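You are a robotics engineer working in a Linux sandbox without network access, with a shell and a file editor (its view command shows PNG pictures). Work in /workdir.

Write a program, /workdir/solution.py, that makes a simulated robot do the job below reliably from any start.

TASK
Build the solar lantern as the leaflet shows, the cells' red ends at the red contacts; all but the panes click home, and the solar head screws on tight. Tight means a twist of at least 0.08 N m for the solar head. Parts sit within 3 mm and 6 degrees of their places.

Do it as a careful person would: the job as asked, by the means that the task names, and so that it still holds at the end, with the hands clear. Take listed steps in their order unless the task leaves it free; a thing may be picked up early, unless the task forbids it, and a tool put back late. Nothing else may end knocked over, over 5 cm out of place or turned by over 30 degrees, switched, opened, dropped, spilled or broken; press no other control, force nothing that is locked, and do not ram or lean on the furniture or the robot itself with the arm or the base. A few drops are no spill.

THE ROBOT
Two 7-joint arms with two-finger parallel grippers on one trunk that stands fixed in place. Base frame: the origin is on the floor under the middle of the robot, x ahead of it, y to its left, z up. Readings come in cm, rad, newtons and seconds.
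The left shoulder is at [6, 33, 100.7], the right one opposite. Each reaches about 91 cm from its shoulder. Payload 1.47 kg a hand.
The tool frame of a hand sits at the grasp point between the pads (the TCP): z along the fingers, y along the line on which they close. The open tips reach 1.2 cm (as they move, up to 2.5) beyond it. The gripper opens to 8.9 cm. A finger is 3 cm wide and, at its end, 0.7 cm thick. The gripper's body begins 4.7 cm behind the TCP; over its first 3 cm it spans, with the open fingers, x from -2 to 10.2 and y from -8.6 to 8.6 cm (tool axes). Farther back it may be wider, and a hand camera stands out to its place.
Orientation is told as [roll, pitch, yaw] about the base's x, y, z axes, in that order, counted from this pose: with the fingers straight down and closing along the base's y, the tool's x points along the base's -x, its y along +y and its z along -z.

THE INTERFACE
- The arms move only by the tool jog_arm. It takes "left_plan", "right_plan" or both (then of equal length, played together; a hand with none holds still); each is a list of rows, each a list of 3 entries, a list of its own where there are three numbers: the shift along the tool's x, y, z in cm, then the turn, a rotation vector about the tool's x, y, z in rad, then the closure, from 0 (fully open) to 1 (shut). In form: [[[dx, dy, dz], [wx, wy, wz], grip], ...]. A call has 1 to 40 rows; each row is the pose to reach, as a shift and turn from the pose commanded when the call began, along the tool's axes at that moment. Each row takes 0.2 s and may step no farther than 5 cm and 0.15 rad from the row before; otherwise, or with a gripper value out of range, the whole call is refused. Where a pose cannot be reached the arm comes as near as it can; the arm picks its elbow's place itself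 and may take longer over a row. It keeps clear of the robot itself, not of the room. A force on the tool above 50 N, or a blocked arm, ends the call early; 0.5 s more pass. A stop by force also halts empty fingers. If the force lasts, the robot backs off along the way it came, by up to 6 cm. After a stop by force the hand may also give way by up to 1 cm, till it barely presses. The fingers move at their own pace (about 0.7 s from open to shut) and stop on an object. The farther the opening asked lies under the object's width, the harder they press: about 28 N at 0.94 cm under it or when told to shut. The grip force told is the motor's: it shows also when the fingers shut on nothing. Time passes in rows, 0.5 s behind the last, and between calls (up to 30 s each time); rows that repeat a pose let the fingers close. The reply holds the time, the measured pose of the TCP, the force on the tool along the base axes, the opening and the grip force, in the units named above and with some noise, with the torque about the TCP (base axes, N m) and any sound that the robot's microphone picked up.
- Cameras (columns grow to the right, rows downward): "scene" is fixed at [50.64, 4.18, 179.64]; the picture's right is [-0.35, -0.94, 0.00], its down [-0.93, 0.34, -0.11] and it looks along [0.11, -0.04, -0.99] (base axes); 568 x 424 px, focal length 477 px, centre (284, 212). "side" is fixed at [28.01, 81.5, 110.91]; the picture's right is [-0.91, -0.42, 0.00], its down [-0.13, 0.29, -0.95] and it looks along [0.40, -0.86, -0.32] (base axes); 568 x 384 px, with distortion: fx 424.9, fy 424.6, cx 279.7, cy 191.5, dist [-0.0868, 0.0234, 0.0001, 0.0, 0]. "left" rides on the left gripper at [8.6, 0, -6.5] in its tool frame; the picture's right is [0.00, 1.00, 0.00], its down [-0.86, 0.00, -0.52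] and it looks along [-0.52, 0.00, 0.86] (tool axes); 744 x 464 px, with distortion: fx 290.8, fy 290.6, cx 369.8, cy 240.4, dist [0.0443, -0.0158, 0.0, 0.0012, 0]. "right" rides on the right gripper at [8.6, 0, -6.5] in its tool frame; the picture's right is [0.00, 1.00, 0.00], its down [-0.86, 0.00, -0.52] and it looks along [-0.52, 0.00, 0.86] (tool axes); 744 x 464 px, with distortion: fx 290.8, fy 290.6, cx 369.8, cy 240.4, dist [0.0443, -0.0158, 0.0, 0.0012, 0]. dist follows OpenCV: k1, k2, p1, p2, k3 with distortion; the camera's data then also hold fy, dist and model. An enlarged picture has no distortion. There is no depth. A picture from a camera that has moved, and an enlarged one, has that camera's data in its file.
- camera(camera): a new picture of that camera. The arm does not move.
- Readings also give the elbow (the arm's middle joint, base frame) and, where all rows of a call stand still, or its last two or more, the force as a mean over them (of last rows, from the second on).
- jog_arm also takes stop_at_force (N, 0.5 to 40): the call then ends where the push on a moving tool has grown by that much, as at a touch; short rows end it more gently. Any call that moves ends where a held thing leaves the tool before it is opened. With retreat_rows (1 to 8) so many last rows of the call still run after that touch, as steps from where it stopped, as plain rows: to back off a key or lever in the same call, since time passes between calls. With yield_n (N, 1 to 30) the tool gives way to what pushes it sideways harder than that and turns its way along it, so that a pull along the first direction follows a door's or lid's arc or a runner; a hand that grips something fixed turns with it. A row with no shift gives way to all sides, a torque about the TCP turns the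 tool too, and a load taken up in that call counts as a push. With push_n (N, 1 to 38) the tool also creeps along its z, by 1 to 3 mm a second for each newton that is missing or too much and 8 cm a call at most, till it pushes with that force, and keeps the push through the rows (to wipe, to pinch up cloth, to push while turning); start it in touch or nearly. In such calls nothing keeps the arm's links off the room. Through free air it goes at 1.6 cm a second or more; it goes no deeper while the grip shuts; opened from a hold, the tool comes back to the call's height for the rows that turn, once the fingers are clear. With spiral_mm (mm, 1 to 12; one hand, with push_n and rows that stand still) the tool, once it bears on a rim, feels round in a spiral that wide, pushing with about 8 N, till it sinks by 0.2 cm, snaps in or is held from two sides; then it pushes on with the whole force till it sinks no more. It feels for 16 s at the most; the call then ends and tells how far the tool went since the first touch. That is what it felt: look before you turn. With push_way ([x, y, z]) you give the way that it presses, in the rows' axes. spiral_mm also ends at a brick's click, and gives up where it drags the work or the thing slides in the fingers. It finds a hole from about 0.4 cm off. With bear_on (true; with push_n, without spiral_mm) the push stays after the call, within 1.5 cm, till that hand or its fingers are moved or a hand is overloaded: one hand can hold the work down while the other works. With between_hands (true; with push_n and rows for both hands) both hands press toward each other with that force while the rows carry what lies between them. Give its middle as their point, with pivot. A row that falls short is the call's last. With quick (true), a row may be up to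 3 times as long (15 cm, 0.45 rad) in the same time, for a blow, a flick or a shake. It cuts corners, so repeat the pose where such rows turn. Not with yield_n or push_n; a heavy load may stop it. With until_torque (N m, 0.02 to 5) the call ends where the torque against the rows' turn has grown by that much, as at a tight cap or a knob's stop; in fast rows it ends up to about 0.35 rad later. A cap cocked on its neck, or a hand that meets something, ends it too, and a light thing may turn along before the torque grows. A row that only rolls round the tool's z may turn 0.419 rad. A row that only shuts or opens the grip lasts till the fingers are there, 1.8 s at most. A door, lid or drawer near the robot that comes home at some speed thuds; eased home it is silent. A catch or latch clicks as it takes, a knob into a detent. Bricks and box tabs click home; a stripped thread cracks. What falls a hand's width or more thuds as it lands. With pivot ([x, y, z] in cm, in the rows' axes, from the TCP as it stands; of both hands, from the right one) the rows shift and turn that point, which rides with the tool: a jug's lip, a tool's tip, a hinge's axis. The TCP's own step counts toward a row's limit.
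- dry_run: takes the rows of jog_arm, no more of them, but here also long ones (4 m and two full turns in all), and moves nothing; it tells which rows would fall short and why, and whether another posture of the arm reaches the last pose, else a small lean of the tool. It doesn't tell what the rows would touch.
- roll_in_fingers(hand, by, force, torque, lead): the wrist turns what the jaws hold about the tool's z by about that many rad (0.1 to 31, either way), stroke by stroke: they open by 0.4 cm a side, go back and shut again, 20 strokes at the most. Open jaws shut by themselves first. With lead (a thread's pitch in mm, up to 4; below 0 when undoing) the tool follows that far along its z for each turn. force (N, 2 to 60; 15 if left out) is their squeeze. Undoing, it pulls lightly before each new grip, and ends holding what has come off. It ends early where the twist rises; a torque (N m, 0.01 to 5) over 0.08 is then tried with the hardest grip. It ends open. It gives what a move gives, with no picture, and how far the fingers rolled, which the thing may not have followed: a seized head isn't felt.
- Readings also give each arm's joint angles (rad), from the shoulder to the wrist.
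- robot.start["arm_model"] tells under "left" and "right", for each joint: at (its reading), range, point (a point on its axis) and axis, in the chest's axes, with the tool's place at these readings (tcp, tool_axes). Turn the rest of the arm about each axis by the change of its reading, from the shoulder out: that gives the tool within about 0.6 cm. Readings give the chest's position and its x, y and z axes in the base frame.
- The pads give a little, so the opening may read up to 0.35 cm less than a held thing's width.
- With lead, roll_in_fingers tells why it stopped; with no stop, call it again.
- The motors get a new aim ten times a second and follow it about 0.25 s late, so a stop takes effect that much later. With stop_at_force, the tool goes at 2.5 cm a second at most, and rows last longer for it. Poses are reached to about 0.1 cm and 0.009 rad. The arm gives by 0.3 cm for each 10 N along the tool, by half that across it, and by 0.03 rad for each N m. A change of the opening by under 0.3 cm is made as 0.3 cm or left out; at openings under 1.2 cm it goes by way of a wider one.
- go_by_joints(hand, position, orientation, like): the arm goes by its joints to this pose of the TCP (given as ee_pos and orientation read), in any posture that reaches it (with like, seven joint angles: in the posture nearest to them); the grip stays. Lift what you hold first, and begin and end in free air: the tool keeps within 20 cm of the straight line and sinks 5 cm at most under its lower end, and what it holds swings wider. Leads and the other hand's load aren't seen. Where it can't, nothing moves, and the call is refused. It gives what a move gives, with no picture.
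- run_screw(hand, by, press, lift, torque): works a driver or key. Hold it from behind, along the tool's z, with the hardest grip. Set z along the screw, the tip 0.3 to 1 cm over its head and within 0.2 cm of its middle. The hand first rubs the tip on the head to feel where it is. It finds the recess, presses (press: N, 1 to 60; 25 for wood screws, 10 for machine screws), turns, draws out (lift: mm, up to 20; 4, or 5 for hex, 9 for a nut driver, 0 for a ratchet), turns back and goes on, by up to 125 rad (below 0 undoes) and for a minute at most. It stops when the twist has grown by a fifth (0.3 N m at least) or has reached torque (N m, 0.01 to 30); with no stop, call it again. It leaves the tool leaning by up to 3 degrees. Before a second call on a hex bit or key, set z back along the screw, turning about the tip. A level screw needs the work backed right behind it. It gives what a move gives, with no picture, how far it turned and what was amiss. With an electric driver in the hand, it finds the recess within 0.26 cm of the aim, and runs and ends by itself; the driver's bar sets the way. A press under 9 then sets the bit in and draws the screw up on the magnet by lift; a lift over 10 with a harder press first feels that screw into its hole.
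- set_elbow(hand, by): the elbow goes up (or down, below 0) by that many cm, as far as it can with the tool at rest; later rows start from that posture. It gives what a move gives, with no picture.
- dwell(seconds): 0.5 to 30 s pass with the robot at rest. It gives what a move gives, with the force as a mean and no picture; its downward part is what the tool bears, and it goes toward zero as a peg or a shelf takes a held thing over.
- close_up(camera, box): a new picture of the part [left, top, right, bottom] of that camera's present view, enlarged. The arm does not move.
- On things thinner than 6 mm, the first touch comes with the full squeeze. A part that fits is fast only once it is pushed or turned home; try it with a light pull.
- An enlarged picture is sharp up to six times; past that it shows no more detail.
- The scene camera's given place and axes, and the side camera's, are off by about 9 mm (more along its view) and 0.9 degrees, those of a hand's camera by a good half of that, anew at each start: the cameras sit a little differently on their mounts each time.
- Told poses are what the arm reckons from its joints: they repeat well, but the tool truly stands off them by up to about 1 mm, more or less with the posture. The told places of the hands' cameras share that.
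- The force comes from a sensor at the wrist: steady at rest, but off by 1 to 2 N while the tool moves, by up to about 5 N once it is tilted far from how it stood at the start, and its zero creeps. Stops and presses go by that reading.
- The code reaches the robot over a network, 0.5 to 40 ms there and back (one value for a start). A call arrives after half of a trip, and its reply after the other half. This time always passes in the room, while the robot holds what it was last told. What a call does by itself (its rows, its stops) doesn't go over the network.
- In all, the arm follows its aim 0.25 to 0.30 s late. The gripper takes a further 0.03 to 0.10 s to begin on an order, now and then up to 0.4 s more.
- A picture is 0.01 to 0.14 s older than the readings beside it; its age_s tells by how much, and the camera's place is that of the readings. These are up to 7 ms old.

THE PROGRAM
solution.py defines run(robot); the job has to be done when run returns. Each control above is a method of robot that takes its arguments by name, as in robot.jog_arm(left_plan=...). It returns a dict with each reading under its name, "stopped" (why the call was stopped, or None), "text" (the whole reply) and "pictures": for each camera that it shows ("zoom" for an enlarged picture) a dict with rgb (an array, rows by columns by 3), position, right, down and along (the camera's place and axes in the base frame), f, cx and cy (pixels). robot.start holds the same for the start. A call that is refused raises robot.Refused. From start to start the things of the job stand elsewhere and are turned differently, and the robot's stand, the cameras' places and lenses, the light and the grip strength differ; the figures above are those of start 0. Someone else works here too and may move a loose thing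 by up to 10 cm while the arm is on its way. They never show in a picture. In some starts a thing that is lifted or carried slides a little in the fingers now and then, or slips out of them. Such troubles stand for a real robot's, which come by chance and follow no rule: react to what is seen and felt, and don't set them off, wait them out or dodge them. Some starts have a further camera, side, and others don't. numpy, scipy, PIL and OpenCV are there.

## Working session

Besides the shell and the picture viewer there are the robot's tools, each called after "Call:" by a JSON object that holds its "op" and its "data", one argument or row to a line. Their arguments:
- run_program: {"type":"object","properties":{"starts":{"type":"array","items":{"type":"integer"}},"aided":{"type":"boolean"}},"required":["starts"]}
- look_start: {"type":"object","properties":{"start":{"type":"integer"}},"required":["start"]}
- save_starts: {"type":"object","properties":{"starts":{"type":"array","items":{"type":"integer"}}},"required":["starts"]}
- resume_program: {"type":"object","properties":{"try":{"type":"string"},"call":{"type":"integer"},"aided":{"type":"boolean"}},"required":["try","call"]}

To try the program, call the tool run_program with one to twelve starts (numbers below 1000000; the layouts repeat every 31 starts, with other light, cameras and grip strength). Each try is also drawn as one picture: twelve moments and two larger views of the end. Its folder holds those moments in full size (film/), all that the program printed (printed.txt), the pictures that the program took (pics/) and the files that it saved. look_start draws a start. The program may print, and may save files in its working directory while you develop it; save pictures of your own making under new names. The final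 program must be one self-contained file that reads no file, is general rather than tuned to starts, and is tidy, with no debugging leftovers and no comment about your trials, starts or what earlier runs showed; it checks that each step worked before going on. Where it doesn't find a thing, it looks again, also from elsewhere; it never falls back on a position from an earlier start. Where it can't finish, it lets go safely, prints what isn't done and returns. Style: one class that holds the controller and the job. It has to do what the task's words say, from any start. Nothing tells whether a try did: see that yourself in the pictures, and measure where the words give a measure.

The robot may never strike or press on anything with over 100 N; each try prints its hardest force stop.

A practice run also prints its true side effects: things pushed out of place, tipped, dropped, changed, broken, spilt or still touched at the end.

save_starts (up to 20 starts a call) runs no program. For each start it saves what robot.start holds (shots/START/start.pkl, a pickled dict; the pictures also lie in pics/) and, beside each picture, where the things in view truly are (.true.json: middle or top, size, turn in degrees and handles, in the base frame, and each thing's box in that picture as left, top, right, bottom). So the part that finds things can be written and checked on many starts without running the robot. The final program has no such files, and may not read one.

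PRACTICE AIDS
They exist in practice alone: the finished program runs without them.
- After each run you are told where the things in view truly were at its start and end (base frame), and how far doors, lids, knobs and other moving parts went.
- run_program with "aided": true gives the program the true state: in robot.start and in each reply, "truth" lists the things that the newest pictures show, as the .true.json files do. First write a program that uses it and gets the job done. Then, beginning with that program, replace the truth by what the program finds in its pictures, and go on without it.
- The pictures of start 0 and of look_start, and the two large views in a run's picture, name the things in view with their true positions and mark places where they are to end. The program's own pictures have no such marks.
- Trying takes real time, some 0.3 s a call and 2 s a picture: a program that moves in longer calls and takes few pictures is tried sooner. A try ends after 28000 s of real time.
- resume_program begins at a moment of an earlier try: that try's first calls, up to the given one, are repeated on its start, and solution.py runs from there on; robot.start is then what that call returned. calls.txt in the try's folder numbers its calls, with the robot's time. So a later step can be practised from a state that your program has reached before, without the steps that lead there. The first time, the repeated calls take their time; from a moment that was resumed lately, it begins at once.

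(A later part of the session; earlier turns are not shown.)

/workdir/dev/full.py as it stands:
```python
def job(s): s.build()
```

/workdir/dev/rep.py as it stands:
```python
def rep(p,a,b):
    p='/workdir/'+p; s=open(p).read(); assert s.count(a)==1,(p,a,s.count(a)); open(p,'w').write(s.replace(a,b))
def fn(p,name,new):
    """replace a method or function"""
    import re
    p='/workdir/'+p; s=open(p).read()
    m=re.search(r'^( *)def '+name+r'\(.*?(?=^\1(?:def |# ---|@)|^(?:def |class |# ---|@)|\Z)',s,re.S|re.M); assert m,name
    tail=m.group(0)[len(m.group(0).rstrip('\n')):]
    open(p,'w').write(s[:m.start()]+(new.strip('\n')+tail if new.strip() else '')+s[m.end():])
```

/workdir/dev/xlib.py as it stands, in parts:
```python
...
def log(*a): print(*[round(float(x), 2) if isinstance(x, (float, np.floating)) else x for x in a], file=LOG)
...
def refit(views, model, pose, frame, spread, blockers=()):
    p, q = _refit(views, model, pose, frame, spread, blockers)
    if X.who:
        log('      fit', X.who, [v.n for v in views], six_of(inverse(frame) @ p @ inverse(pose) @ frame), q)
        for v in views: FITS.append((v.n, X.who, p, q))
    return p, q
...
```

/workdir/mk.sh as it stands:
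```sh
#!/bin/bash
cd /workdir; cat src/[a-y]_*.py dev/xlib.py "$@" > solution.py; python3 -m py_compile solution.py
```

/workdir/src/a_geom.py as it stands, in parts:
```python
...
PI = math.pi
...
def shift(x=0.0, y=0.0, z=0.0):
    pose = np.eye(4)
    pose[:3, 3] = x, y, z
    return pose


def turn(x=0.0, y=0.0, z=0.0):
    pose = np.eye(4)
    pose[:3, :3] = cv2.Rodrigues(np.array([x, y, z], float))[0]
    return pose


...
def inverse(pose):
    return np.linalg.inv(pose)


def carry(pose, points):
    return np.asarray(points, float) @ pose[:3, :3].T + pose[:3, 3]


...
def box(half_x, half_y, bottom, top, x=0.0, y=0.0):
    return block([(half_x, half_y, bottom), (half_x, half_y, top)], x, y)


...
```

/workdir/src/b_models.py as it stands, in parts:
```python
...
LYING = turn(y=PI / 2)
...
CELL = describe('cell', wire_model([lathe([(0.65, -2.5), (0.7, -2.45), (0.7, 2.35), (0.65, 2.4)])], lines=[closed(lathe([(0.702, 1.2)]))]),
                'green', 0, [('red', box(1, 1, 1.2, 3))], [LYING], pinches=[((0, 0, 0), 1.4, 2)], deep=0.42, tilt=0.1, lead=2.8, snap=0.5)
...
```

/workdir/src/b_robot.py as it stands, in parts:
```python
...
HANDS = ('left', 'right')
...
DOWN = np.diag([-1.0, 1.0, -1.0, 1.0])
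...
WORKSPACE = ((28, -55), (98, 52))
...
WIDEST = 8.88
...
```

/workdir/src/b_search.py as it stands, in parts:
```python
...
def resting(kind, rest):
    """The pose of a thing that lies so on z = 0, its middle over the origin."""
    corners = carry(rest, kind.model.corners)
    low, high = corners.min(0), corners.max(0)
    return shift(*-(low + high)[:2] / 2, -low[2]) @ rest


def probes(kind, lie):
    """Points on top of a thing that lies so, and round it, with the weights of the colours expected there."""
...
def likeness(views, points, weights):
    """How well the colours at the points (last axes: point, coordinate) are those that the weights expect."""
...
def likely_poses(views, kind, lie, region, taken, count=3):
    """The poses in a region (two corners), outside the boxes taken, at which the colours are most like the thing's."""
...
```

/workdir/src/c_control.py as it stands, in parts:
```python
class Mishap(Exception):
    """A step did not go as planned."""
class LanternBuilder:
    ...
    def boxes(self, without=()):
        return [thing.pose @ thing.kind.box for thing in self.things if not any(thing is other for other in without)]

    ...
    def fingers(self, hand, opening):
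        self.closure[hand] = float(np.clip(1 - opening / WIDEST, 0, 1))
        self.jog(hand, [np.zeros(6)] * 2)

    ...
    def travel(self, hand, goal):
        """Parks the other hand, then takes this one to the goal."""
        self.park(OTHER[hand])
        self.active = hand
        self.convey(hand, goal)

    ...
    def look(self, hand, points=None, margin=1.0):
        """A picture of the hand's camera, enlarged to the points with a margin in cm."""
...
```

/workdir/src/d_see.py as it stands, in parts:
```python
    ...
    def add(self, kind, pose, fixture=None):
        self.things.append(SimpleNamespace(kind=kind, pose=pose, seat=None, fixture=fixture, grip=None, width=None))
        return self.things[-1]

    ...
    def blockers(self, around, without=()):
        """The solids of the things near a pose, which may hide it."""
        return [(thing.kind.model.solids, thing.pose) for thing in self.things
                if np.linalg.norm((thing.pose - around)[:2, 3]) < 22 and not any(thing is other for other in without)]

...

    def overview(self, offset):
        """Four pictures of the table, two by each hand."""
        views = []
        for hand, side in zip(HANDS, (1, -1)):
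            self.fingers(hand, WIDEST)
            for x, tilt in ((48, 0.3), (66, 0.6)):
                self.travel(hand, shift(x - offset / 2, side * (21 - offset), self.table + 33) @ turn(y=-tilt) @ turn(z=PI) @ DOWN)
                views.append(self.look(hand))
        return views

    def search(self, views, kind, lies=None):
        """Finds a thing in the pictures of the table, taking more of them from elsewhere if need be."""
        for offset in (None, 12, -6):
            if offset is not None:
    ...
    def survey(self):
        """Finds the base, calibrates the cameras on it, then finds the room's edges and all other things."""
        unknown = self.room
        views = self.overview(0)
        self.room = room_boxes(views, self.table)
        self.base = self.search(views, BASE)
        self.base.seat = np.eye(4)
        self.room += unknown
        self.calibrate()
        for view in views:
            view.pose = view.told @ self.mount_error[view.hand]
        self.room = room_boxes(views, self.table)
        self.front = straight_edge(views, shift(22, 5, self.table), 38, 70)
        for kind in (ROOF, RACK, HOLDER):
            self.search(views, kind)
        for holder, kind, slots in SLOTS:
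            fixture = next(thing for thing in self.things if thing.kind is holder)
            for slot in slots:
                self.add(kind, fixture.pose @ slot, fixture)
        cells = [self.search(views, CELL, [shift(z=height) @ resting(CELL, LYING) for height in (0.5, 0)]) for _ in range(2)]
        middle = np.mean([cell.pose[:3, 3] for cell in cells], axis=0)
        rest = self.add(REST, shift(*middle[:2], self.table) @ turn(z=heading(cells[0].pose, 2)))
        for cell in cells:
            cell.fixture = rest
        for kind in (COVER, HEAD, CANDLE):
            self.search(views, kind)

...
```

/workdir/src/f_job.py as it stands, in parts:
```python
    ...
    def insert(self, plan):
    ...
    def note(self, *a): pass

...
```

```bash
cd /workdir && python - <<'E'
import sys; sys.path.insert(0,'dev')
from rep import *
D='src/d_see.py'
fn(D,'find','''
    def find(self, views, kind, region, without=()):
        """The pose in the region at which the pictures show a thing of this kind best, or None."""
        taken = self.room + [box for box in self.boxes(without) if kind is not CELL or box[2, 2] < 0.01]
        lies = [resting(kind, rest) for rest in kind.rests]
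        best, found = 0.85, None
        for lie in lies + [shift(z=0.5) @ lies[0]] * (kind is CELL):
            lie = shift(z=self.table) @ lie
            points, weights = probes(kind, lie)
            reach = max(0.8, np.ptp(carry(lie, kind.model.corners), axis=0)[:2].max() / 6)
            for pose in likely_poses(views, kind, lie, region, taken):
                frame = pose @ inverse(lie) @ shift(z=self.table)
                pose, support = refit(views, kind.model, pose, frame, [reach, reach, 0.01, 0.001, 0.001, 0.2], self.blockers(pose, without))
                colours = likeness(views, carry(pose @ inverse(lie), points), weights)
                self.note('    cand', kind.name, pose[:3, 3], support, colours)
                if support > 0.35 and support + colours > best:
                    best, found = support + colours, pose
        return found
''')
fn(D,'overview','''
    def overview(self, offset):
        """Pictures of the table, two by each hand."""
        views = []
        for hand, side in zip(HANDS, (1, -1)):
            if self.load is None:
                self.fingers(hand, WIDEST)
            for x, tilt in ((48, 0.3), (66, 0.6)):
                with contextlib.suppress(Mishap):
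                    self.travel(hand, shift(x - abs(offset) / 2, side * (21 - offset), self.table + 33) @ turn(y=-tilt) @ turn(z=PI) @ DOWN)
                    views.append(self.look(hand))
        return views
''')
fn(D,'search','''
    def search(self, views, kind):
        """Finds a thing in the pictures of the table, taking more of them from elsewhere if need be."""
        for offset in (None, 12, -6):
            if offset is not None:
                views += self.overview(offset)
            pose = self.find(views[-4:], kind, WORKSPACE)
            if pose is not None:
                return self.add(kind, pose)
        raise Mishap(f'the {kind.name} is not to be seen')
''')
rep(D,"self.search(views, CELL, [shift(z=height) @ resting(CELL, LYING) for height in (0.5, 0)])","self.search(views, CELL)")
E
cat > ev.sh <<'E'
#!/bin/bash
# ev.sh RUN: events of all starts of a batch
for d in /workdir/runs/$(printf %03d $1)_start*; do echo "== ${d##*start}"; awk '/^PICK/{p=$2" "$3} /MISHAP|seek /{print "  ["p"]" substr($0,1,100)} /spiral [a-z]* \[/{s=s" "$2} /^  touch/{t++} END{print "  touches",t,"spirals",s}' $d/log.txt | uniq | head -${N:-12}; done
E
chmod +x ev.sh; ./mk.sh dev/full.py; python -c "import solution"
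```

```text
(no output)
```

Call:
{"op": "run_program", "data": {
  "starts": [43,44,45,46,47,48,49,50,51,52],
  "aided": true
}}

```text
start 43: the program ran to its end; ended at 701 s after 348 calls; force stops 0; side effects: none; picture: runs/021_start43/film.png
truly, at the start (base frame, cm): lantern base middle [52.2, -9.3, 75.8], turned -12.0 degrees; lantern pane middle [49.8, -24.1, 79.6], turned 10.0 degrees; lantern pane middle [50.6, -28.4, 79.6], turned 10.0 degrees; lantern pane middle [51.4, -32.8, 79.6], turned 10.0 degrees; lantern pane middle [52.2, -37.1, 79.6], turned 10.0 degrees; rechargeable cell middle [35.2, 15.2, 75.2], turned -101.0 degrees; rechargeable cell middle [39.3, 14.3, 75.2], turned -101.0 degrees; battery cover middle [36.3, -0.3, 74.9], turned -2.0 degrees; electric candle middle [55.7, 5.3, 75.7], turned -51.0 degrees; corner post middle [36.1, -22.2, 80.6], turned -90.0 degrees; corner post middle [36.2, -27.0, 80.6], turned -90.0 degrees; corner post middle [36.2, -31.8, 80.6], turned -90.0 degrees; corner post middle [36.2, -36.6, 80.6], turned -90.0 degrees; lantern roof middle [61.4, 20.0, 77.0], turned -78.0 degrees; solar head middle [38.2, 27.1, 75.1], turned -74.0 degrees; cell rest middle [37.2, 14.8, 74.4], turned -101.0 degrees
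truly, at the end (base frame, cm): lantern base middle [53.0, -9.0, 75.8], turned -35.0 degrees; lantern pane middle [56.7, -11.7, 82.7], turned 55.0 degrees; lantern pane middle [55.6, -5.3, 82.7], turned -35.0 degrees; lantern pane middle [50.4, -12.8, 82.7], turned -35.0 degrees; lantern pane middle [49.2, -6.4, 82.7], turned 54.0 degrees; rechargeable cell middle [53.9, -7.7, 76.3], turned -35.0 degrees; rechargeable cell middle [52.1, -10.3, 76.3], turned -35.0 degrees; battery cover middle [53.0, -9.0, 78.2], turned -35.0 degrees; electric candle middle [53.0, -9.0, 81.1], turned 48.0 degrees; corner post middle [59.4, -7.9, 82.1], turned -125.0 degrees; corner post middle [54.1, -15.4, 82.1], turned -36.0 degrees; corner post middle [51.9, -2.6, 82.1], turned -36.0 degrees; corner post middle [46.6, -10.1, 82.1], turned -126.0 degrees; lantern roof middle [53.0, -9.0, 90.1], turned -126.0 degrees; solar head middle [53.0, -9.0, 93.0], turned 69.0 degrees; post holder middle [36.2, -29.4, 75.1], turned -90.0 degrees

start 44: the program ran to its end; ended at 259 s after 100 calls; force stops 0; side effects: none; picture: runs/021_start44/film.png
truly, at the start (base frame, cm): lantern base middle [67.2, -6.5, 75.8], turned -46.0 degrees; lantern pane middle [71.9, -23.7, 79.6], turned 17.0 degrees; lantern pane middle [73.2, -27.9, 79.6], turned 17.0 degrees; lantern pane middle [74.5, -32.1, 79.6], turned 17.0 degrees; lantern pane middle [75.8, -36.3, 79.6], turned 17.0 degrees; rechargeable cell middle [55.9, 17.2, 75.2], turned -61.0 degrees; rechargeable cell middle [59.6, 19.2, 75.2], turned -61.0 degrees; battery cover middle [67.8, 36.8, 74.9], turned 64.0 degrees; electric candle middle [53.9, -4.3, 75.7], turned 78.0 degrees; corner post middle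 [53.8, -21.3, 80.6], turned -73.0 degrees; corner post middle [55.2, -25.8, 80.6], turned -73.0 degrees; corner post middle [56.7, -30.4, 80.6], turned -73.0 degrees; corner post middle [58.1, -35.0, 80.6], turned -73.0 degrees; lantern roof middle [72.7, 14.8, 77.0], turned -63.0 degrees; solar head middle [51.2, 29.5, 75.1], turned 107.0 degrees; cell rest middle [57.7, 18.2, 74.4], turned -61.0 degrees
truly, at the end (base frame, cm): lantern base middle [57.8, -5.0, 75.8], turned 0.0 degrees; lantern pane middle [71.9, -23.7, 79.6], turned 17.0 degrees; lantern pane middle [73.2, -27.9, 79.6], turned 17.0 degrees; lantern pane middle [74.5, -32.1, 79.6], turned 17.0 degrees; lantern pane middle [75.8, -36.3, 79.6], turned 17.0 degrees; rechargeable cell middle [57.8, -3.4, 76.3], turned 0.0 degrees; rechargeable cell middle [59.6, 19.2, 75.2], turned -61.0 degrees; battery cover middle [67.8, 36.8, 74.9], turned 64.0 degrees; electric candle middle [61.0, 8.3, 75.7], turned 90.0 degrees; corner post middle [53.8, -21.3, 80.6], turned -73.0 degrees; corner post middle [55.2, -25.8, 80.6], turned -73.0 degrees; corner post middle [56.7, -30.4, 80.6], turned -73.0 degrees; corner post middle [58.1, -35.0, 80.6], turned -73.0 degrees; lantern roof middle [72.7, 14.8, 77.0], turned -63.0 degrees; solar head middle [51.2, 29.5, 75.1], turned 107.0 degrees; post holder middle [55.9, -28.1, 75.1], turned -73.0 degrees
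EXC Mishap('the cell lies so that it cannot be taken to its place')

start 45: the program did not end by itself; ended at 47 s after 29 calls; force stops 0; side effects: none; picture: runs/021_start45/film.png
truly, at the start (base frame, cm): lantern base middle [69.1, -6.5, 75.8], turned 61.0 degrees; lantern pane middle [68.2, -23.6, 79.6], turned -27.0 degrees; lantern pane middle [66.2, -27.5, 79.6], turned -27.0 degrees; lantern pane middle [64.1, -31.4, 79.6], turned -27.0 degrees; lantern pane middle [62.1, -35.3, 79.6], turned -27.0 degrees; rechargeable cell middle [50.9, 11.2, 75.2], turned -76.0 degrees; rechargeable cell middle [54.9, 12.2, 75.2], turned -76.0 degrees; battery cover middle [53.6, 0.1, 74.9], turned 19.0 degrees; electric candle middle [68.5, 7.2, 75.7], turned 176.0 degrees; corner post middle [50.5, -16.2, 80.6], turned -85.0 degrees; corner post middle [50.9, -21.0, 80.6], turned -85.0 degrees; corner post middle [51.2, -25.8, 80.6], turned -85.0 degrees; corner post middle [51.6, -30.6, 80.6], turned -85.0 degrees; lantern roof middle [69.8, 18.5, 77.0], turned -2.0 degrees; solar head middle [54.3, 30.2, 75.1], turned -75.0 degrees; post holder middle [51.1, -23.4, 75.1], turned -85.0 degrees
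truly, at the end (base frame, cm): lantern base middle [69.1, -6.5, 75.8], turned 61.0 degrees; lantern pane middle [68.2, -23.6, 79.6], turned -27.0 degrees; lantern pane middle [66.2, -27.5, 79.6], turned -27.0 degrees; lantern pane middle [64.1, -31.4, 79.6], turned -27.0 degrees; lantern pane middle [62.1, -35.3, 79.6], turned -27.0 degrees; rechargeable cell middle [50.9, 11.2, 75.2], turned -76.0 degrees; rechargeable cell middle [54.9, 12.2, 75.2], turned -76.0 degrees; battery cover middle [53.6, 0.1, 74.9], turned 19.0 degrees; electric candle middle [68.5, 7.2, 75.7], turned 176.0 degrees; corner post middle [50.5, -16.2, 80.6], turned -85.0 degrees; corner post middle [50.9, -21.0, 80.6], turned -85.0 degrees; corner post middle [51.2, -25.8, 80.6], turned -85.0 degrees; corner post middle [51.6, -30.6, 80.6], turned -85.0 degrees; lantern roof middle [69.8, 18.5, 77.0], turned -2.0 degrees; solar head middle [54.3, 30.2, 75.1], turned -75.0 degrees; post holder middle [51.1, -23.4, 75.1], turned -85.0 degrees

start 46: the program ran to its end; ended at 717 s after 367 calls; force stops 0; side effects: none; picture: runs/021_start46/film.png
truly, at the start (base frame, cm): lantern base middle [68.1, 1.9, 75.8], turned 108.0 degrees; lantern pane middle [72.8, -13.4, 79.6], turned -13.0 degrees; lantern pane middle [71.8, -17.7, 79.6], turned -13.0 degrees; lantern pane middle [70.8, -21.9, 79.6], turned -13.0 degrees; lantern pane middle [69.8, -26.2, 79.6], turned -13.0 degrees; rechargeable cell middle [57.4, 21.0, 75.2], turned -97.0 degrees; rechargeable cell middle [61.6, 20.4, 75.2], turned -97.0 degrees; battery cover middle [53.1, 5.0, 74.9], turned -176.0 degrees; electric candle middle [50.3, -11.0, 75.7], turned 175.0 degrees; corner post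 middle [55.2, -24.4, 80.6], turned -91.0 degrees; corner post middle [55.1, -29.2, 80.6], turned -91.0 degrees; corner post middle [55.0, -34.0, 80.6], turned -91.0 degrees; corner post middle [54.9, -38.8, 80.6], turned -91.0 degrees; lantern roof middle [75.2, 22.4, 77.0], turned -122.0 degrees; solar head middle [56.8, 31.7, 75.1], turned -102.0 degrees; post holder middle [55.0, -31.6, 75.1], turned -91.0 degrees
truly, at the end (base frame, cm): lantern base middle [57.1, -0.5, 75.8], turned 79.0 degrees; lantern pane middle [61.6, -1.3, 82.7], turned 79.0 degrees; lantern pane middle [57.9, 4.0, 82.7], turned -11.0 degrees; lantern pane middle [56.2, -5.1, 82.7], turned -11.0 degrees; lantern pane middle [52.6, 0.3, 82.7], turned 79.0 degrees; rechargeable cell middle [58.6, -0.8, 76.3], turned 79.0 degrees; rechargeable cell middle [55.5, -0.2, 76.3], turned 79.0 degrees; battery cover middle [57.1, -0.5, 78.2], turned 169.0 degrees; electric candle middle [57.1, -0.5, 81.2], turned -145.0 degrees; corner post middle [62.4, 3.1, 82.1], turned -101.0 degrees; corner post middle [60.7, -5.9, 82.1], turned -101.0 degrees; corner post middle [53.4, 4.9, 82.1], turned -100.0 degrees; corner post middle [51.7, -4.2, 82.1], turned 169.0 degrees; lantern roof middle [57.1, -0.5, 90.1], turned 169.0 degrees; solar head middle [57.1, -0.5, 93.0], turned 52.0 degrees; post holder middle [55.0, -31.6, 75.1], turned -91.0 degrees

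start 47: the program did not end by itself; ended at 64 s after 40 calls; force stops 0; side effects: none; picture: runs/021_start47/film.png
truly, at the start (base frame, cm): lantern base middle [71.0, -6.0, 75.8], turned -90.0 degrees; lantern pane middle [73.3, -26.9, 79.6], turned 10.0 degrees; lantern pane middle [74.1, -31.3, 79.6], turned 10.0 degrees; lantern pane middle [74.9, -35.6, 79.6], turned 10.0 degrees; lantern pane middle [75.6, -39.9, 79.6], turned 10.0 degrees; rechargeable cell middle [57.0, 7.0, 75.2], turned -86.0 degrees; rechargeable cell middle [61.2, 7.3, 75.2], turned -86.0 degrees; battery cover middle [57.3, -10.2, 74.9], turned 144.0 degrees; electric candle middle [80.5, -17.9, 75.7], turned -97.0 degrees; corner post middle [61.8, -26.9, 80.6], turned -98.0 degrees; corner post middle [61.1, -31.7, 80.6], turned -98.0 degrees; corner post middle [60.4, -36.4, 80.6], turned -98.0 degrees; corner post middle [59.8, -41.2, 80.6], turned -98.0 degrees; lantern roof middle [75.1, 23.8, 77.0], turned 149.0 degrees; solar head middle [74.8, 8.6, 75.1], turned 140.0 degrees; cell rest middle [59.1, 7.2, 74.4], turned -86.0 degrees
truly, at the end (base frame, cm): lantern base middle [71.0, -6.0, 75.8], turned -90.0 degrees; lantern pane middle [73.3, -26.9, 79.6], turned 10.0 degrees; lantern pane middle [74.1, -31.3, 79.6], turned 10.0 degrees; lantern pane middle [74.9, -35.6, 79.6], turned 10.0 degrees; lantern pane middle [75.6, -39.9, 79.6], turned 10.0 degrees; rechargeable cell middle [57.0, 7.0, 75.2], turned -86.0 degrees; rechargeable cell middle [61.2, 7.3, 75.2], turned -86.0 degrees; battery cover middle [57.3, -10.2, 74.9], turned 144.0 degrees; electric candle middle [80.5, -17.9, 75.7], turned -97.0 degrees; corner post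 middle [61.8, -26.9, 80.6], turned -98.0 degrees; corner post middle [61.1, -31.7, 80.6], turned -98.0 degrees; corner post middle [60.4, -36.4, 80.6], turned -98.0 degrees; corner post middle [59.8, -41.2, 80.6], turned -98.0 degrees; lantern roof middle [75.1, 23.8, 77.0], turned 149.0 degrees; solar head middle [74.8, 8.6, 75.1], turned 140.0 degrees; cell rest middle [59.1, 7.2, 74.4], turned -86.0 degrees

start 48: the program ran to its end; ended at 905 s after 473 calls; force stops 0; side effects: none; picture: runs/021_start48/film.png
truly, at the start (base frame, cm): lantern base middle [68.8, 3.3, 75.8], turned -1.0 degrees; lantern pane middle [64.5, -22.2, 79.6], turned 14.0 degrees; lantern pane middle [65.6, -26.5, 79.6], turned 14.0 degrees; lantern pane middle [66.6, -30.8, 79.6], turned 14.0 degrees; lantern pane middle [67.7, -35.0, 79.6], turned 14.0 degrees; rechargeable cell middle [50.8, 17.0, 75.2], turned -83.0 degrees; rechargeable cell middle [55.0, 17.5, 75.2], turned -83.0 degrees; battery cover middle [53.4, -2.6, 74.9], turned 163.0 degrees; electric candle middle [69.3, -9.1, 75.7], turned -127.0 degrees; corner post middle [49.8, -20.5, 80.6], turned -84.0 degrees; corner post middle [50.3, -25.3, 80.6], turned -84.0 degrees; corner post middle [50.8, -30.1, 80.6], turned -84.0 degrees; corner post middle [51.3, -34.9, 80.6], turned -84.0 degrees; lantern roof middle [56.2, 32.5, 77.0], turned -111.0 degrees; solar head middle [43.3, 33.1, 75.1], turned 28.0 degrees; post holder middle [50.6, -27.7, 75.1], turned -84.0 degrees
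truly, at the end (base frame, cm): lantern base middle [57.1, -2.1, 75.8], turned -11.0 degrees; lantern pane middle [61.6, -3.0, 82.7], turned 79.0 degrees; lantern pane middle [57.9, 2.4, 82.7], turned -11.0 degrees; lantern pane middle [56.2, -6.6, 82.7], turned -11.0 degrees; lantern pane middle [52.6, -1.3, 82.7], turned 79.0 degrees; rechargeable cell middle [56.8, -3.7, 76.3], turned -11.0 degrees; rechargeable cell middle [57.4, -0.6, 76.3], turned -11.0 degrees; battery cover middle [57.1, -2.1, 78.2], turned 169.0 degrees; electric candle middle [57.1, -2.1, 81.1], turned -131.0 degrees; corner post middle [62.4, 1.5, 82.1], turned -100.0 degrees; corner post middle [60.7, -7.5, 82.1], turned -101.0 degrees; corner post middle [53.4, 3.3, 82.1], turned -100.0 degrees; corner post middle [51.7, -5.8, 82.1], turned -100.0 degrees; lantern roof middle [57.1, -2.1, 90.1], turned 169.0 degrees; solar head middle [57.1, -2.1, 93.0], turned 145.0 degrees; post holder middle [50.5, -27.7, 75.1], turned -84.0 degrees

start 49: the program ran to its end; ended at 42 s after 32 calls; force stops 0; side effects: none; picture: runs/021_start49/film.png
truly, at the start (base frame, cm): lantern base middle [75.6, -1.6, 75.8], turned -131.0 degrees; lantern pane middle [67.6, -18.5, 79.6], turned 8.0 degrees; lantern pane middle [68.2, -22.9, 79.6], turned 8.0 degrees; lantern pane middle [68.8, -27.2, 79.6], turned 8.0 degrees; lantern pane middle [69.4, -31.6, 79.6], turned 8.0 degrees; rechargeable cell middle [61.5, 17.8, 75.2], turned -69.0 degrees; rechargeable cell middle [65.4, 19.3, 75.2], turned -69.0 degrees; battery cover middle [56.7, -5.0, 74.9], turned -65.0 degrees; electric candle middle [69.3, -41.9, 75.7], turned -69.0 degrees; corner post middle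 [55.0, -22.4, 80.6], turned -84.0 degrees; corner post middle [55.5, -27.2, 80.6], turned -84.0 degrees; corner post middle [56.1, -32.0, 80.6], turned -84.0 degrees; corner post middle [56.6, -36.8, 80.6], turned -84.0 degrees; lantern roof middle [79.2, 17.0, 77.0], turned -159.0 degrees; solar head middle [58.4, 30.0, 75.1], turned 158.0 degrees; post holder middle [55.8, -29.6, 75.1], turned -84.0 degrees
truly, at the end (base frame, cm): lantern base middle [75.6, -1.6, 75.8], turned -131.0 degrees; lantern pane middle [67.6, -18.5, 79.6], turned 8.0 degrees; lantern pane middle [68.2, -22.9, 79.6], turned 8.0 degrees; lantern pane middle [68.8, -27.2, 79.6], turned 8.0 degrees; lantern pane middle [69.4, -31.6, 79.6], turned 8.0 degrees; rechargeable cell middle [61.5, 17.8, 75.2], turned -69.0 degrees; rechargeable cell middle [65.4, 19.3, 75.2], turned -69.0 degrees; battery cover middle [56.7, -5.0, 74.9], turned -65.0 degrees; electric candle middle [69.3, -41.9, 75.7], turned -69.0 degrees; corner post middle [55.0, -22.4, 80.6], turned -84.0 degrees; corner post middle [55.5, -27.2, 80.6], turned -84.0 degrees; corner post middle [56.1, -32.0, 80.6], turned -84.0 degrees; corner post middle [56.6, -36.8, 80.6], turned -84.0 degrees; lantern roof middle [79.2, 17.0, 77.0], turned -159.0 degrees; solar head middle [58.4, 30.0, 75.1], turned 158.0 degrees; pane holder middle [68.4, -24.9, 75.2], turned -82.0 degrees
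EXC Mishap('the base is not to be seen')

start 50: the program ran to its end; ended at 169 s after 101 calls; force stops 0; side effects: ln base is still touched; ln cell0 is still touched; picture: runs/021_start50/film.png
truly, at the start (base frame, cm): lantern base middle [74.4, -0.3, 75.8], turned 82.0 degrees; lantern pane middle [67.5, -16.9, 79.6], turned -18.0 degrees; lantern pane middle [66.1, -21.0, 79.6], turned -18.0 degrees; lantern pane middle [64.7, -25.2, 79.6], turned -18.0 degrees; lantern pane middle [63.4, -29.4, 79.6], turned -18.0 degrees; rechargeable cell middle [50.9, 9.0, 75.2], turned -90.0 degrees; rechargeable cell middle [55.1, 9.0, 75.2], turned -90.0 degrees; battery cover middle [57.5, -6.2, 74.9], turned -166.0 degrees; electric candle middle [57.3, 0.0, 75.7], turned -41.0 degrees; corner post middle [49.8, -26.5, 80.6], turned -80.0 degrees; corner post middle [50.6, -31.3, 80.6], turned -80.0 degrees; corner post middle [51.4, -36.0, 80.6], turned -80.0 degrees; corner post middle [52.3, -40.7, 80.6], turned -80.0 degrees; lantern roof middle [67.7, 24.0, 77.0], turned -39.0 degrees; solar head middle [52.2, 19.1, 75.1], turned 53.0 degrees; post holder middle [51.0, -33.6, 75.1], turned -80.0 degrees
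truly, at the end (base frame, cm): lantern base middle [59.9, -6.7, 77.7], turned -14.0 degrees; lantern pane middle [67.5, -17.7, 79.6], turned -18.0 degrees; lantern pane middle [66.2, -21.8, 79.6], turned -18.0 degrees; lantern pane middle [64.8, -26.0, 79.6], turned -18.0 degrees; lantern pane middle [63.5, -30.2, 79.6], turned -18.0 degrees; rechargeable cell middle [57.3, 0.3, 81.5], turned -4.0 degrees; rechargeable cell middle [55.1, 9.0, 75.2], turned -90.0 degrees; battery cover middle [54.0, 30.8, 74.9], turned -135.0 degrees; electric candle middle [58.6, -0.3, 76.0], turned 103.0 degrees; corner post middle [49.8, -26.5, 80.6], turned -80.0 degrees; corner post middle [50.6, -31.3, 80.6], turned -80.0 degrees; corner post middle [51.4, -36.0, 80.6], turned -80.0 degrees; corner post middle [52.3, -40.7, 80.6], turned -80.0 degrees; lantern roof middle [67.7, 24.0, 77.0], turned -39.0 degrees; solar head middle [52.2, 19.1, 75.1], turned 53.0 degrees; cell rest middle [53.1, 9.0, 74.4], turned -90.0 degrees
EXC Mishap("stopped in row 2 (left hand): the force on the tool changed by as much as was asked; the commanded pose now lies on the row's line, as far alo

start 51: the program ran to its end; ended at 751 s after 388 calls; force stops 0; side effects: none; picture: runs/021_start51/film.png
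truly, at the start (base frame, cm): lantern base middle [71.2, 7.9, 75.8], turned 122.0 degrees; lantern pane middle [70.1, -22.5, 79.6], turned -23.0 degrees; lantern pane middle [68.4, -26.5, 79.6], turned -23.0 degrees; lantern pane middle [66.7, -30.6, 79.6], turned -23.0 degrees; lantern pane middle [65.0, -34.6, 79.6], turned -23.0 degrees; rechargeable cell middle [52.8, 17.5, 75.2], turned -94.0 degrees; rechargeable cell middle [56.9, 17.1, 75.2], turned -94.0 degrees; battery cover middle [52.3, -3.3, 74.9], turned 154.0 degrees; electric candle middle [74.4, -11.4, 75.7], turned -109.0 degrees; corner post middle [52.3, -20.2, 80.6], turned -87.0 degrees; corner post middle [52.5, -25.0, 80.6], turned -87.0 degrees; corner post middle [52.8, -29.8, 80.6], turned -87.0 degrees; corner post middle [53.1, -34.6, 80.6], turned -87.0 degrees; lantern roof middle [69.5, 28.2, 77.0], turned -126.0 degrees; solar head middle [54.5, 38.0, 75.1], turned -98.0 degrees; cell rest middle [54.9, 17.3, 74.4], turned -94.0 degrees
truly, at the end (base frame, cm): lantern base middle [58.5, -3.6, 75.8], turned 71.0 degrees; lantern pane middle [62.9, -5.1, 82.7], turned 71.0 degrees; lantern pane middle [60.0, 0.8, 82.7], turned -19.0 degrees; lantern pane middle [57.0, -7.9, 82.7], turned -19.0 degrees; lantern pane middle [54.1, -2.1, 82.7], turned 71.0 degrees; rechargeable cell middle [60.0, -4.1, 76.3], turned 71.0 degrees; rechargeable cell middle [57.0, -3.1, 76.3], turned 71.0 degrees; battery cover middle [58.5, -3.6, 78.2], turned 161.0 degrees; electric candle middle [58.5, -3.6, 81.1], turned 81.0 degrees; corner post middle [64.4, -0.8, 82.1], turned -109.0 degrees; corner post middle [61.3, -9.5, 82.1], turned -109.0 degrees; corner post middle [55.7, 2.3, 82.1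], turned -109.0 degrees; corner post middle [52.6, -6.4, 82.1], turned -109.0 degrees; lantern roof middle [58.5, -3.6, 90.1], turned 160.0 degrees; solar head middle [58.5, -3.6, 93.0], turned 17.0 degrees; post holder middle [52.7, -27.4, 75.1], turned -87.0 degrees

start 52: the program ran to its end; ended at 249 s after 122 calls; force stops 0; side effects: none; picture: runs/021_start52/film.png
truly, at the start (base frame, cm): lantern base middle [73.8, 0.3, 75.8], turned -99.0 degrees; lantern pane middle [66.8, -22.6, 79.6], turned 9.0 degrees; lantern pane middle [67.5, -27.0, 79.6], turned 9.0 degrees; lantern pane middle [68.2, -31.3, 79.6], turned 9.0 degrees; lantern pane middle [68.9, -35.7, 79.6], turned 9.0 degrees; rechargeable cell middle [57.1, 14.0, 75.2], turned -100.0 degrees; rechargeable cell middle [61.2, 13.2, 75.2], turned -100.0 degrees; battery cover middle [57.3, -10.9, 74.9], turned -169.0 degrees; electric candle middle [81.6, -14.0, 75.7], turned -96.0 degrees; corner post middle [56.2, -20.4, 80.6], turned -93.0 degrees; corner post middle [55.9, -25.2, 80.6], turned -93.0 degrees; corner post middle [55.7, -30.0, 80.6], turned -93.0 degrees; corner post middle [55.4, -34.8, 80.6], turned -93.0 degrees; lantern roof middle [74.5, 20.0, 77.0], turned -153.0 degrees; solar head middle [57.7, 27.6, 75.1], turned -7.0 degrees; post holder middle [55.8, -27.6, 75.1], turned -93.0 degrees
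truly, at the end (base frame, cm): lantern base middle [59.0, -4.7, 75.8], turned -180.0 degrees; lantern pane middle [66.8, -22.6, 79.6], turned 9.0 degrees; lantern pane middle [67.5, -27.0, 79.6], turned 9.0 degrees; lantern pane middle [68.2, -31.3, 79.6], turned 9.0 degrees; lantern pane middle [68.9, -35.7, 79.6], turned 9.0 degrees; rechargeable cell middle [59.0, -3.1, 76.3], turned 180.0 degrees; rechargeable cell middle [61.3, 13.2, 75.2], turned -100.0 degrees; battery cover middle [67.9, 32.9, 74.9], turned -134.0 degrees; electric candle middle [81.6, -14.0, 75.7], turned -96.0 degrees; corner post middle [56.2, -20.4, 80.6], turned -93.0 degrees; corner post middle [55.9, -25.2, 80.6], turned -93.0 degrees; corner post middle [55.7, -30.0, 80.6], turned -93.0 degrees; corner post middle [55.4, -34.8, 80.6], turned -93.0 degrees; lantern roof middle [74.5, 20.0, 77.0], turned -153.0 degrees; solar head middle [57.7, 27.6, 75.1], turned -7.0 degrees; cell rest middle [59.2, 13.6, 74.4], turned -100.0 degrees
EXC Mishap('the cell lies so that it cannot be taken to its place')
```

```bash
cd /workdir; N=6 ./ev.sh 21 2>&1; for s in 45 47; do ls runs/021_start$s; cat runs/021_start$s/printed.txt | tail -5; tail -2 runs/021_start$s/calls.txt; done
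```

```text
== 43
  [battery cover]  MISHAP 142.1 there is no clear way for the arm
  [battery cover]  MISHAP 147.2 there is no clear way for the arm
  [battery cover]  MISHAP 152.5 there is no clear way for the arm
  [battery cover]  MISHAP 158.6 there is no clear way for the arm
  touches 14 spirals 
== 44
  [cell left]  MISHAP 159.5 the cell is not where it was
  [cell left]  seek cell 0 [59.36 19.2  74.51  0.83  1.41 -0.83]
  [cell left]  MISHAP 163.5 the cell lies so that it cannot be taken to its place
  [cell left]  MISHAP 186.8 the cell lies so that it cannot be taken to its place
  [cell left]  MISHAP 209.6 the cell lies so that it cannot be taken to its place
  [cell left]  MISHAP 234.1 the cell lies so that it cannot be taken to its place
== 45
awk: fatal: cannot open file `/workdir/runs/021_start45/log.txt' for reading: No such file or directory
== 46
  touches 15 spirals  candle
== 47
awk: fatal: cannot open file `/workdir/runs/021_start47/log.txt' for reading: No such file or directory
== 48
  [pane right]  MISHAP 422.2 the pane rack is not where it was
  [pane right]  seek pane rack 0 [ 66.16 -28.43  74.12  -0.     0.     0.25]
  [pane right]  MISHAP 648.5 the pane does not go in
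  [pane right]  MISHAP 734.2 the pane does not go in
  touches 23 spirals 
== 49
  touches  spirals 
== 50
  [base right]  MISHAP 126.8 the base is not where it was
  [base right]  seek base 0 [57.33 -1.21 74.08 -0.   -0.   -0.08]
  [cell left]  MISHAP 151.7 stopped in row 2 (left hand): the force on the tool changed by as much as was asked; 
  [cell left]  MISHAP 155.2 stopped in row 1 (left hand): the force on the tool changed by as much as was asked; 
  [cell left]  MISHAP 158.8 stopped in row 2 (left hand): the force on the tool changed by as much as was asked; 
  [cell left]  MISHAP 162.2 stopped in row 2 (left hand): the force on the tool changed by as much as was asked; 
== 51
  touches 14 spirals 
== 52
  [cell left]  MISHAP 181.8 the fingers met something over the cell
  [cell left]  MISHAP 192.1 the fingers met something over the cell
  [cell left]  MISHAP 198.2 the cell is not where it was
  [cell left]  seek cell 0 [61.34 13.31 75.19  1.35  1.11 -1.35]
  [cell left]  MISHAP 203.3 the cell lies so that it cannot be taken to its place
  [cell left]  MISHAP 225.8 the cell lies so that it cannot be taken to its place
calls.txt
film
film.png
pics
printed.txt
solution.py
28 47.1 s go_by_joints
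29 47.1 s close_up
calls.txt
film
film.png
pics
printed.txt
solution.py
39 63.9 s go_by_joints
40 63.9 s close_up
```

```bash
cd /workdir && free -m; cat /sys/fs/cgroup/memory.max /sys/fs/cgroup/memory.events 2>/dev/null; grep "cand base" runs/021_start49/log.txt; for s in 43 44 46 48 50 51 52; do echo -n "$s: "; python - <<E
import re
L=[l.split() for l in open('runs/021_start$s/log.txt').read().split('SURVEY')[0].splitlines() if ' cand ' in l]
D={}
for l in L:
    n=' '.join(l[1:next(i for i,w in enumerate(l) if w.startswith('['))]); D.setdefault(n,[]).append((round(float(l[-2])+float(l[-1]),2),float(l[-2])))
print(*[f"{n[-4:]} {sorted(v)[-1]}/{sorted(v)[-2][0]}" for n,v in D.items()])
E
done
```

```text
               total        used        free      shared  buff/cache   available
Mem:            3984         345        3452          13         408        3639
Swap:              0           0           0
      cand base [75.64 -0.16 73.98] 0.44 0.4
      cand base [28.1   1.04 74.  ] 0.13 0.28
      cand base [ 52.57 -14.68  74.  ] 0.09 0.3
      cand base [ 59.09 -39.75  74.  ] 0.23 0.09
      cand base [76.09 -0.99 73.99] 0.44 0.35
      cand base [ 54.9  -10.06  74.  ] 0.13 0.28
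      cand base [ 53.23 -28.04  74.  ] 0.26 0.24
      cand base [75.48  0.12 73.99] 0.39 0.32
      cand base [29.06  7.6  74.  ] 0.18 0.2
43: base (1.22, 0.6)/0.52 roof (1.33, 0.53)/0.45 rack (1.6, 0.8)/0.8 lder (1.44, 0.74)/1.43 cell (1.63, 0.84)/1.58 over (1.18, 0.74)/0.32 head (1.2, 0.81)/0.2 ndle (1.37, 0.67)/0.83
44: base (0.93, 0.37)/0.44 roof (1.35, 0.51)/0.58 rack (1.03, 0.48)/0.72 lder (1.52, 0.75)/1.52 cell (1.32, 0.64)/1.26 over (1.08, 0.7)/0.29 head (1.12, 0.67)/0.26 ndle (1.2, 0.65)/0.78
46: base (1.14, 0.49)/0.45 roof (1.76, 0.84)/0.71 rack (1.7, 0.94)/0.83 lder (1.72, 0.94)/1.72 cell (1.81, 0.93)/1.72 over (1.52, 0.88)/0.33 head (1.36, 0.89)/0.17 ndle (1.47, 0.83)/0.92
48: base (1.31, 0.66)/0.49 roof (1.72, 0.81)/0.7 rack (1.6, 0.81)/0.8 lder (1.58, 0.89)/1.58 cell (1.76, 0.94)/1.69 over (1.52, 0.91)/0.52 head (1.3, 0.81)/0.23 ndle (1.42, 0.74)/0.87
50: base (1.12, 0.48)/0.61 roof (1.54, 0.64)/0.69 rack (1.52, 0.73)/0.49 lder (1.55, 0.91)/1.55 cell (1.62, 0.84)/1.57 over (1.24, 0.67)/0.43 head (1.26, 0.67)/0.09 ndle (0.89, 0.37)/0.71
51: base (1.09, 0.47)/0.45 roof (1.68, 0.8)/0.55 rack (1.51, 0.71)/0.8 lder (1.6, 0.88)/1.6 cell (1.73, 0.87)/1.68 over (1.54, 0.88)/0.51 head (1.49, 0.81)/0.28 ndle (1.36, 0.71)/0.83
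52: base (1.05, 0.51)/0.39 roof (1.39, 0.58)/0.5 rack (1.45, 0.65)/1.14 lder (1.51, 0.75)/1.29 cell (1.46, 0.7)/1.41 over (1.26, 0.72)/0.49 head (1.16, 0.69)/0.2 ndle (1.43, 0.77)/0.76
```

```bash
cd /workdir && grep -B4 -m1 MISHAP runs/021_start43/log.txt | cut -c1-170; grep SURVEY runs/021_start44/log.txt | cut -c1-130; grep -B3 -m1 MISHAP runs/021_start44/log.txt | cut -c1-170; grep -B3 -m1 MISHAP runs/021_start48/log.txt | cut -c1-170;  grep "cand candle" runs/021_start50/log.txt; grep SURVEY runs/021_start52/log.txt | cut -c1-130; grep -B6 -m2 MISHAP runs/021_start52/log.txt | cut -c1-170;
```

```text
PICK battery cover right call 70 [36.12 -0.17 74.04] -> [52.42 -9.44 77.33] cost 1.66
    71 139s jog_ r [ 41.97 -32.04 104.98] F [ 0.1  0.2 -0.1] w 3.56 j3 -0.01  
    72 140s jog_ l [ 52.18 -10.76  84.13] F [-0.2  0.4  0.1] w 2.0 j3 0.0  
    73 142s go_b l [ 41.95  36.04 105.02] F [-0.2 -0.2  0.3] w 2.0 j3 -0.01  
  MISHAP 142.1 there is no clear way for the arm
SURVEY 73.81 [-0.01 -0.09 -0.11 -0.19  0.4   0.62] [-0.6  -0.02 -0.54  0.06  0.12  0.95] [('base', array([67.14, -6.45])), ('roof'
    90 158s go_b l [55.7  17.18 83.84] F [-0.7  0.9 -0.1] w 2.79 j3 0.02  
    91 160s jog_ l [55.74 17.01 80.67] F [-0.5  0.7  0.3] w 2.79 j3 0.02 {'stop_at_force': 8} 
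      fit cell [22] [ 0.56 -0.07  0.   -0.    0.    0.01] 0.29
  MISHAP 159.5 the cell is not where it was
    251 418s go_b r [ 64.49 -21.89  94.2 ] F [0.2 0.  0.2] w 1.71 j3 -0.0  
    252 422s jog_ r [ 64.56 -22.25  88.32] F [0.2 0.  0.1] w 1.71 j3 -0.0 {'stop_at_force': 8} 
      fit pane rack [52] [ 0.05 -0.    0.03 -0.    0.   -0.  ] 0.43
  MISHAP 422.2 the pane rack is not where it was
      cand candle [ 76.14 -22.42  75.78] 0.24 0.47
      cand candle [ 46.47 -18.93  75.78] 0.22 0.45
      cand candle [82.58 53.62 75.78] 0.25 0.44
      cand candle [75.49 50.72 74.08] 0.37 0.52
      cand candle [ 53.41 -33.28  74.08] 0.21 0.5
      cand candle [ 51.48 -26.23  74.08] 0.29 0.36
SURVEY 73.99 [-0.07 -0.21 -1.3  -0.47  0.35 -0.31] [-0.16 -0.1   0.74 -0.27 -0.35  0.03] [('base', array([73.75,  0.36])), ('roof'
    96 176s go_b l [61.16 13.25 84.04] F [ 0.  -0.2  0.5] w 2.81 j3 -0.02  
    97 178s jog_ l [61.14 13.16 80.84] F [0.5 0.  0.6] w 2.81 j3 -0.02 {'stop_at_force': 8} 
      fit cell [24] [ 0.42  0.19  0.01 -0.   -0.   -0.01] 0.51
    99 178s jog_ l [61.3  12.75 80.19] F [-0.1 -0.3  0.9] w 2.81 j3 -0.02  
    100 180s jog_ l [61.33 12.75 77.36] F [ 0.4 -0.2  0.9] w 2.81 j3 -0.01 {'stop_at_force': 5} 
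    101 182s jog_ l [61.35 12.75 77.31] F [-0.1  0.1  1.3] w 2.81 j3 -0.01 {'stop_at_force': 2.5} ['stopped in row 4 (left hand): touch']
  MISHAP 181.8 the fingers met something over the cell
--
    105 186s go_b l [61.31 12.75 84.  ] F [ 0.  -0.5  0.3] w 2.81 j3 -0.02  
    106 188s jog_ l [61.22 12.8  80.9 ] F [ 0.3 -0.5  0.2] w 2.81 j3 -0.02 {'stop_at_force': 8} 
      fit cell [25] [-0.06 -0.04  0.    0.   -0.   -0.01] 0.45
    108 189s jog_ l [61.33 12.74 80.09] F [ 0.5 -0.2  0.6] w 2.81 j3 -0.02  
    109 191s jog_ l [61.3  12.86 77.44] F [ 0.4 -0.4  0.4] w 2.81 j3 -0.02 {'stop_at_force': 5} 
    110 192s jog_ l [61.29 12.84 77.29] F [ 0.4 -0.7  0.2] w 2.81 j3 -0.02 {'stop_at_force': 2.5} ['stopped in row 4 (left hand): touch']
  MISHAP 192.1 the fingers met something over the cell
```

```bash
cd /workdir && grep -h "fit pane rack" runs/021_start{43,46,48,51}/log.txt | awk '{printf "%s ", $NF}'; echo; awk '/^PICK pane/{n++} n>=1' runs/021_start48/log.txt | grep "PICK\|align pane\|touch pane\|placed\|MISHAP\|fit pane \[" | sed -n '14,75p' | cut -c1-100
```

```text
0.48 0.5 0.52 0.73 0.49 0.58 0.55 0.8 0.43 0.46 0.46 0.52 0.75 0.45 0.5 0.51 0.73 
      fit pane [61, 62] [-0.09  0.    0.12  0.    0.   -0.01] 0.69
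      fit pane [61, 62] [-0.1   0.    0.12  0.    0.01 -0.01] 0.69
  align pane [-0.18  0.26 -0.11  0.01 -0.01  0.  ]
      fit pane [63, 64] [ 0.01 -0.01  0.03  0.   -0.    0.01] 0.66
      fit pane [63, 64] [ 0.02 -0.01  0.03  0.   -0.    0.01] 0.67
  align pane [-0.    0.01 -0.01  0.   -0.   -0.01]
  touch pane [ 0.   -0.01 -0.02]
      fit pane [65] [-0.06 -0.05  0.02 -0.    0.   -0.01] 0.74
  placed pane [-0.06 -0.05  0.02 -0.    0.   -0.01]
PICK pane right call 299 [ 66.76 -30.69  74.8 ] -> [57.21 -6.66 77.87] cost 1.0
      fit pane [67, 68] [-0.03 -0.02  0.08  0.   -0.   -0.  ] 0.58
      fit pane [67, 68] [-0.09 -0.02  0.1   0.    0.01 -0.01] 0.6
  align pane [ 0.06  0.1   0.11  0.   -0.    0.  ]
      fit pane [69, 70] [ 0.04  0.09 -0.01  0.01 -0.   -0.01] 0.66
      fit pane [69, 70] [ 0.01  0.02 -0.03 -0.    0.    0.  ] 0.6
  align pane [-0.01  0.07 -0.01  0.01  0.    0.  ]
  touch pane [ 0.05 -0.07 -0.02]
      fit pane [71] [-0.06  0.04  0.08  0.01  0.01 -0.01] 0.83
  placed pane [-0.06  0.04  0.08  0.01  0.01 -0.01]
PICK pane right call 321 [ 67.75 -35.07  74.69] -> [52.6  -2.09 77.8 ] cost 0.96
      fit pane [73, 74] [-0.07  0.18 -0.01 -0.    0.    0.02] 0.72
      fit pane [73, 74] [-0.03  0.01 -0.14  0.01  0.01 -0.01] 0.69
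  align pane [-0.23 -0.37 -0.07  0.   -0.   -0.02]
      fit pane [75, 76] [ 0.05 -0.01 -0.02  0.01 -0.    0.02] 0.64
      fit pane [75, 76] [ 0.05 -0.01 -0.02  0.01 -0.01  0.02] 0.63
  align pane [ 0.    0.13  0.05  0.01  0.   -0.02]
      fit pane [77, 78] [-0.   -0.02  0.01 -0.   -0.   -0.01] 0.66
      fit pane [77, 78] [-0.   -0.02  0.01 -0.   -0.   -0.01] 0.66
  align pane [ 0.04 -0.02  0.02 -0.    0.    0.01]
  touch pane [ 0.04  0.03 10.07]
      fit pane [79, 80] [-0.02 -0.01  0.04  0.    0.   -0.01] 0.66
      fit pane [79, 80] [-0.03 -0.02  0.05 -0.    0.   -0.01] 0.66
  align pane [ 0.04 -0.04  0.02 -0.   -0.    0.01]
  touch pane [ 0.05 -0.06 10.03]
      fit pane [81, 82] [-0.03  0.03  0.01 -0.01  0.   -0.01] 0.65
      fit pane [81, 82] [-0.03  0.03  0.01 -0.01  0.   -0.01] 0.66
  align pane [-0.04 -0.13 -0.04 -0.01 -0.    0.02]
      fit pane [83, 84] [ 0.08  0.01 -0.12 -0.    0.   -0.  ] 0.6
      fit pane [83, 84] [ 0.08  0.   -0.13  0.    0.   -0.  ] 0.58
  align pane [0.02 0.08 0.03 0.   0.   0.  ]
      fit pane [85, 86] [-0.07 -0.01  0.12  0.01 -0.    0.02] 0.68
      fit pane [85, 86] [-0.07 -0.01  0.13  0.   -0.    0.02] 0.67
  align pane [ 0.06  0.02 -0.    0.   -0.   -0.02]
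      fit pane [87, 88] [ 0.01 -0.02 -0.04 -0.   -0.   -0.  ] 0.65
      fit pane [87, 88] [ 0.01 -0.02 -0.04 -0.   -0.   -0.  ] 0.64
  align pane [ 0.02 -0.01 -0.02 -0.    0.    0.01]
  touch pane [ 0.07 -0.02  9.95]
      fit pane [89, 90] [ 0.01  0.    0.07  0.    0.   -0.01] 0.66
      fit pane [89, 90] [ 0.01  0.    0.07  0.    0.   -0.01] 0.66
  align pane [ 0.01 -0.07  0.05 -0.01 -0.    0.02]
  touch pane [0.02 0.02 9.9 ]
  MISHAP 648.5 the pane does not go in
      fit pane [91] [ 0.06  0.05  0.01 -0.02  0.   -0.01] 0.69
PICK pane right call 368 [52.58 -2.04 92.12] -> [52.43 -2.04 77.79] cost 0.47
      fit pane [92, 93] [-0.07 -0.01 -0.06  0.01  0.   -0.  ] 0.63
      fit pane [92, 93] [-0.08 -0.02 -0.07  0.02  0.    0.  ] 0.63
  align pane [0.06 0.15 0.12 0.02 0.   0.  ]
      fit pane [94, 95] [ 0.01 -0.01  0.04  0.   -0.01  0.02] 0.65
      fit pane [94, 95] [ 0.01 -0.01  0.04  0.   -0.01  0.02] 0.65
  align pane [-0.07  0.02  0.03  0.    0.   -0.03]
      fit pane [96, 97] [ 0.01 -0.02 -0.05 -0.   -0.   -0.  ] 0.63
      fit pane [96, 97] [ 0.01 -0.02 -0.05 -0.   -0.   -0.  ] 0.63
```

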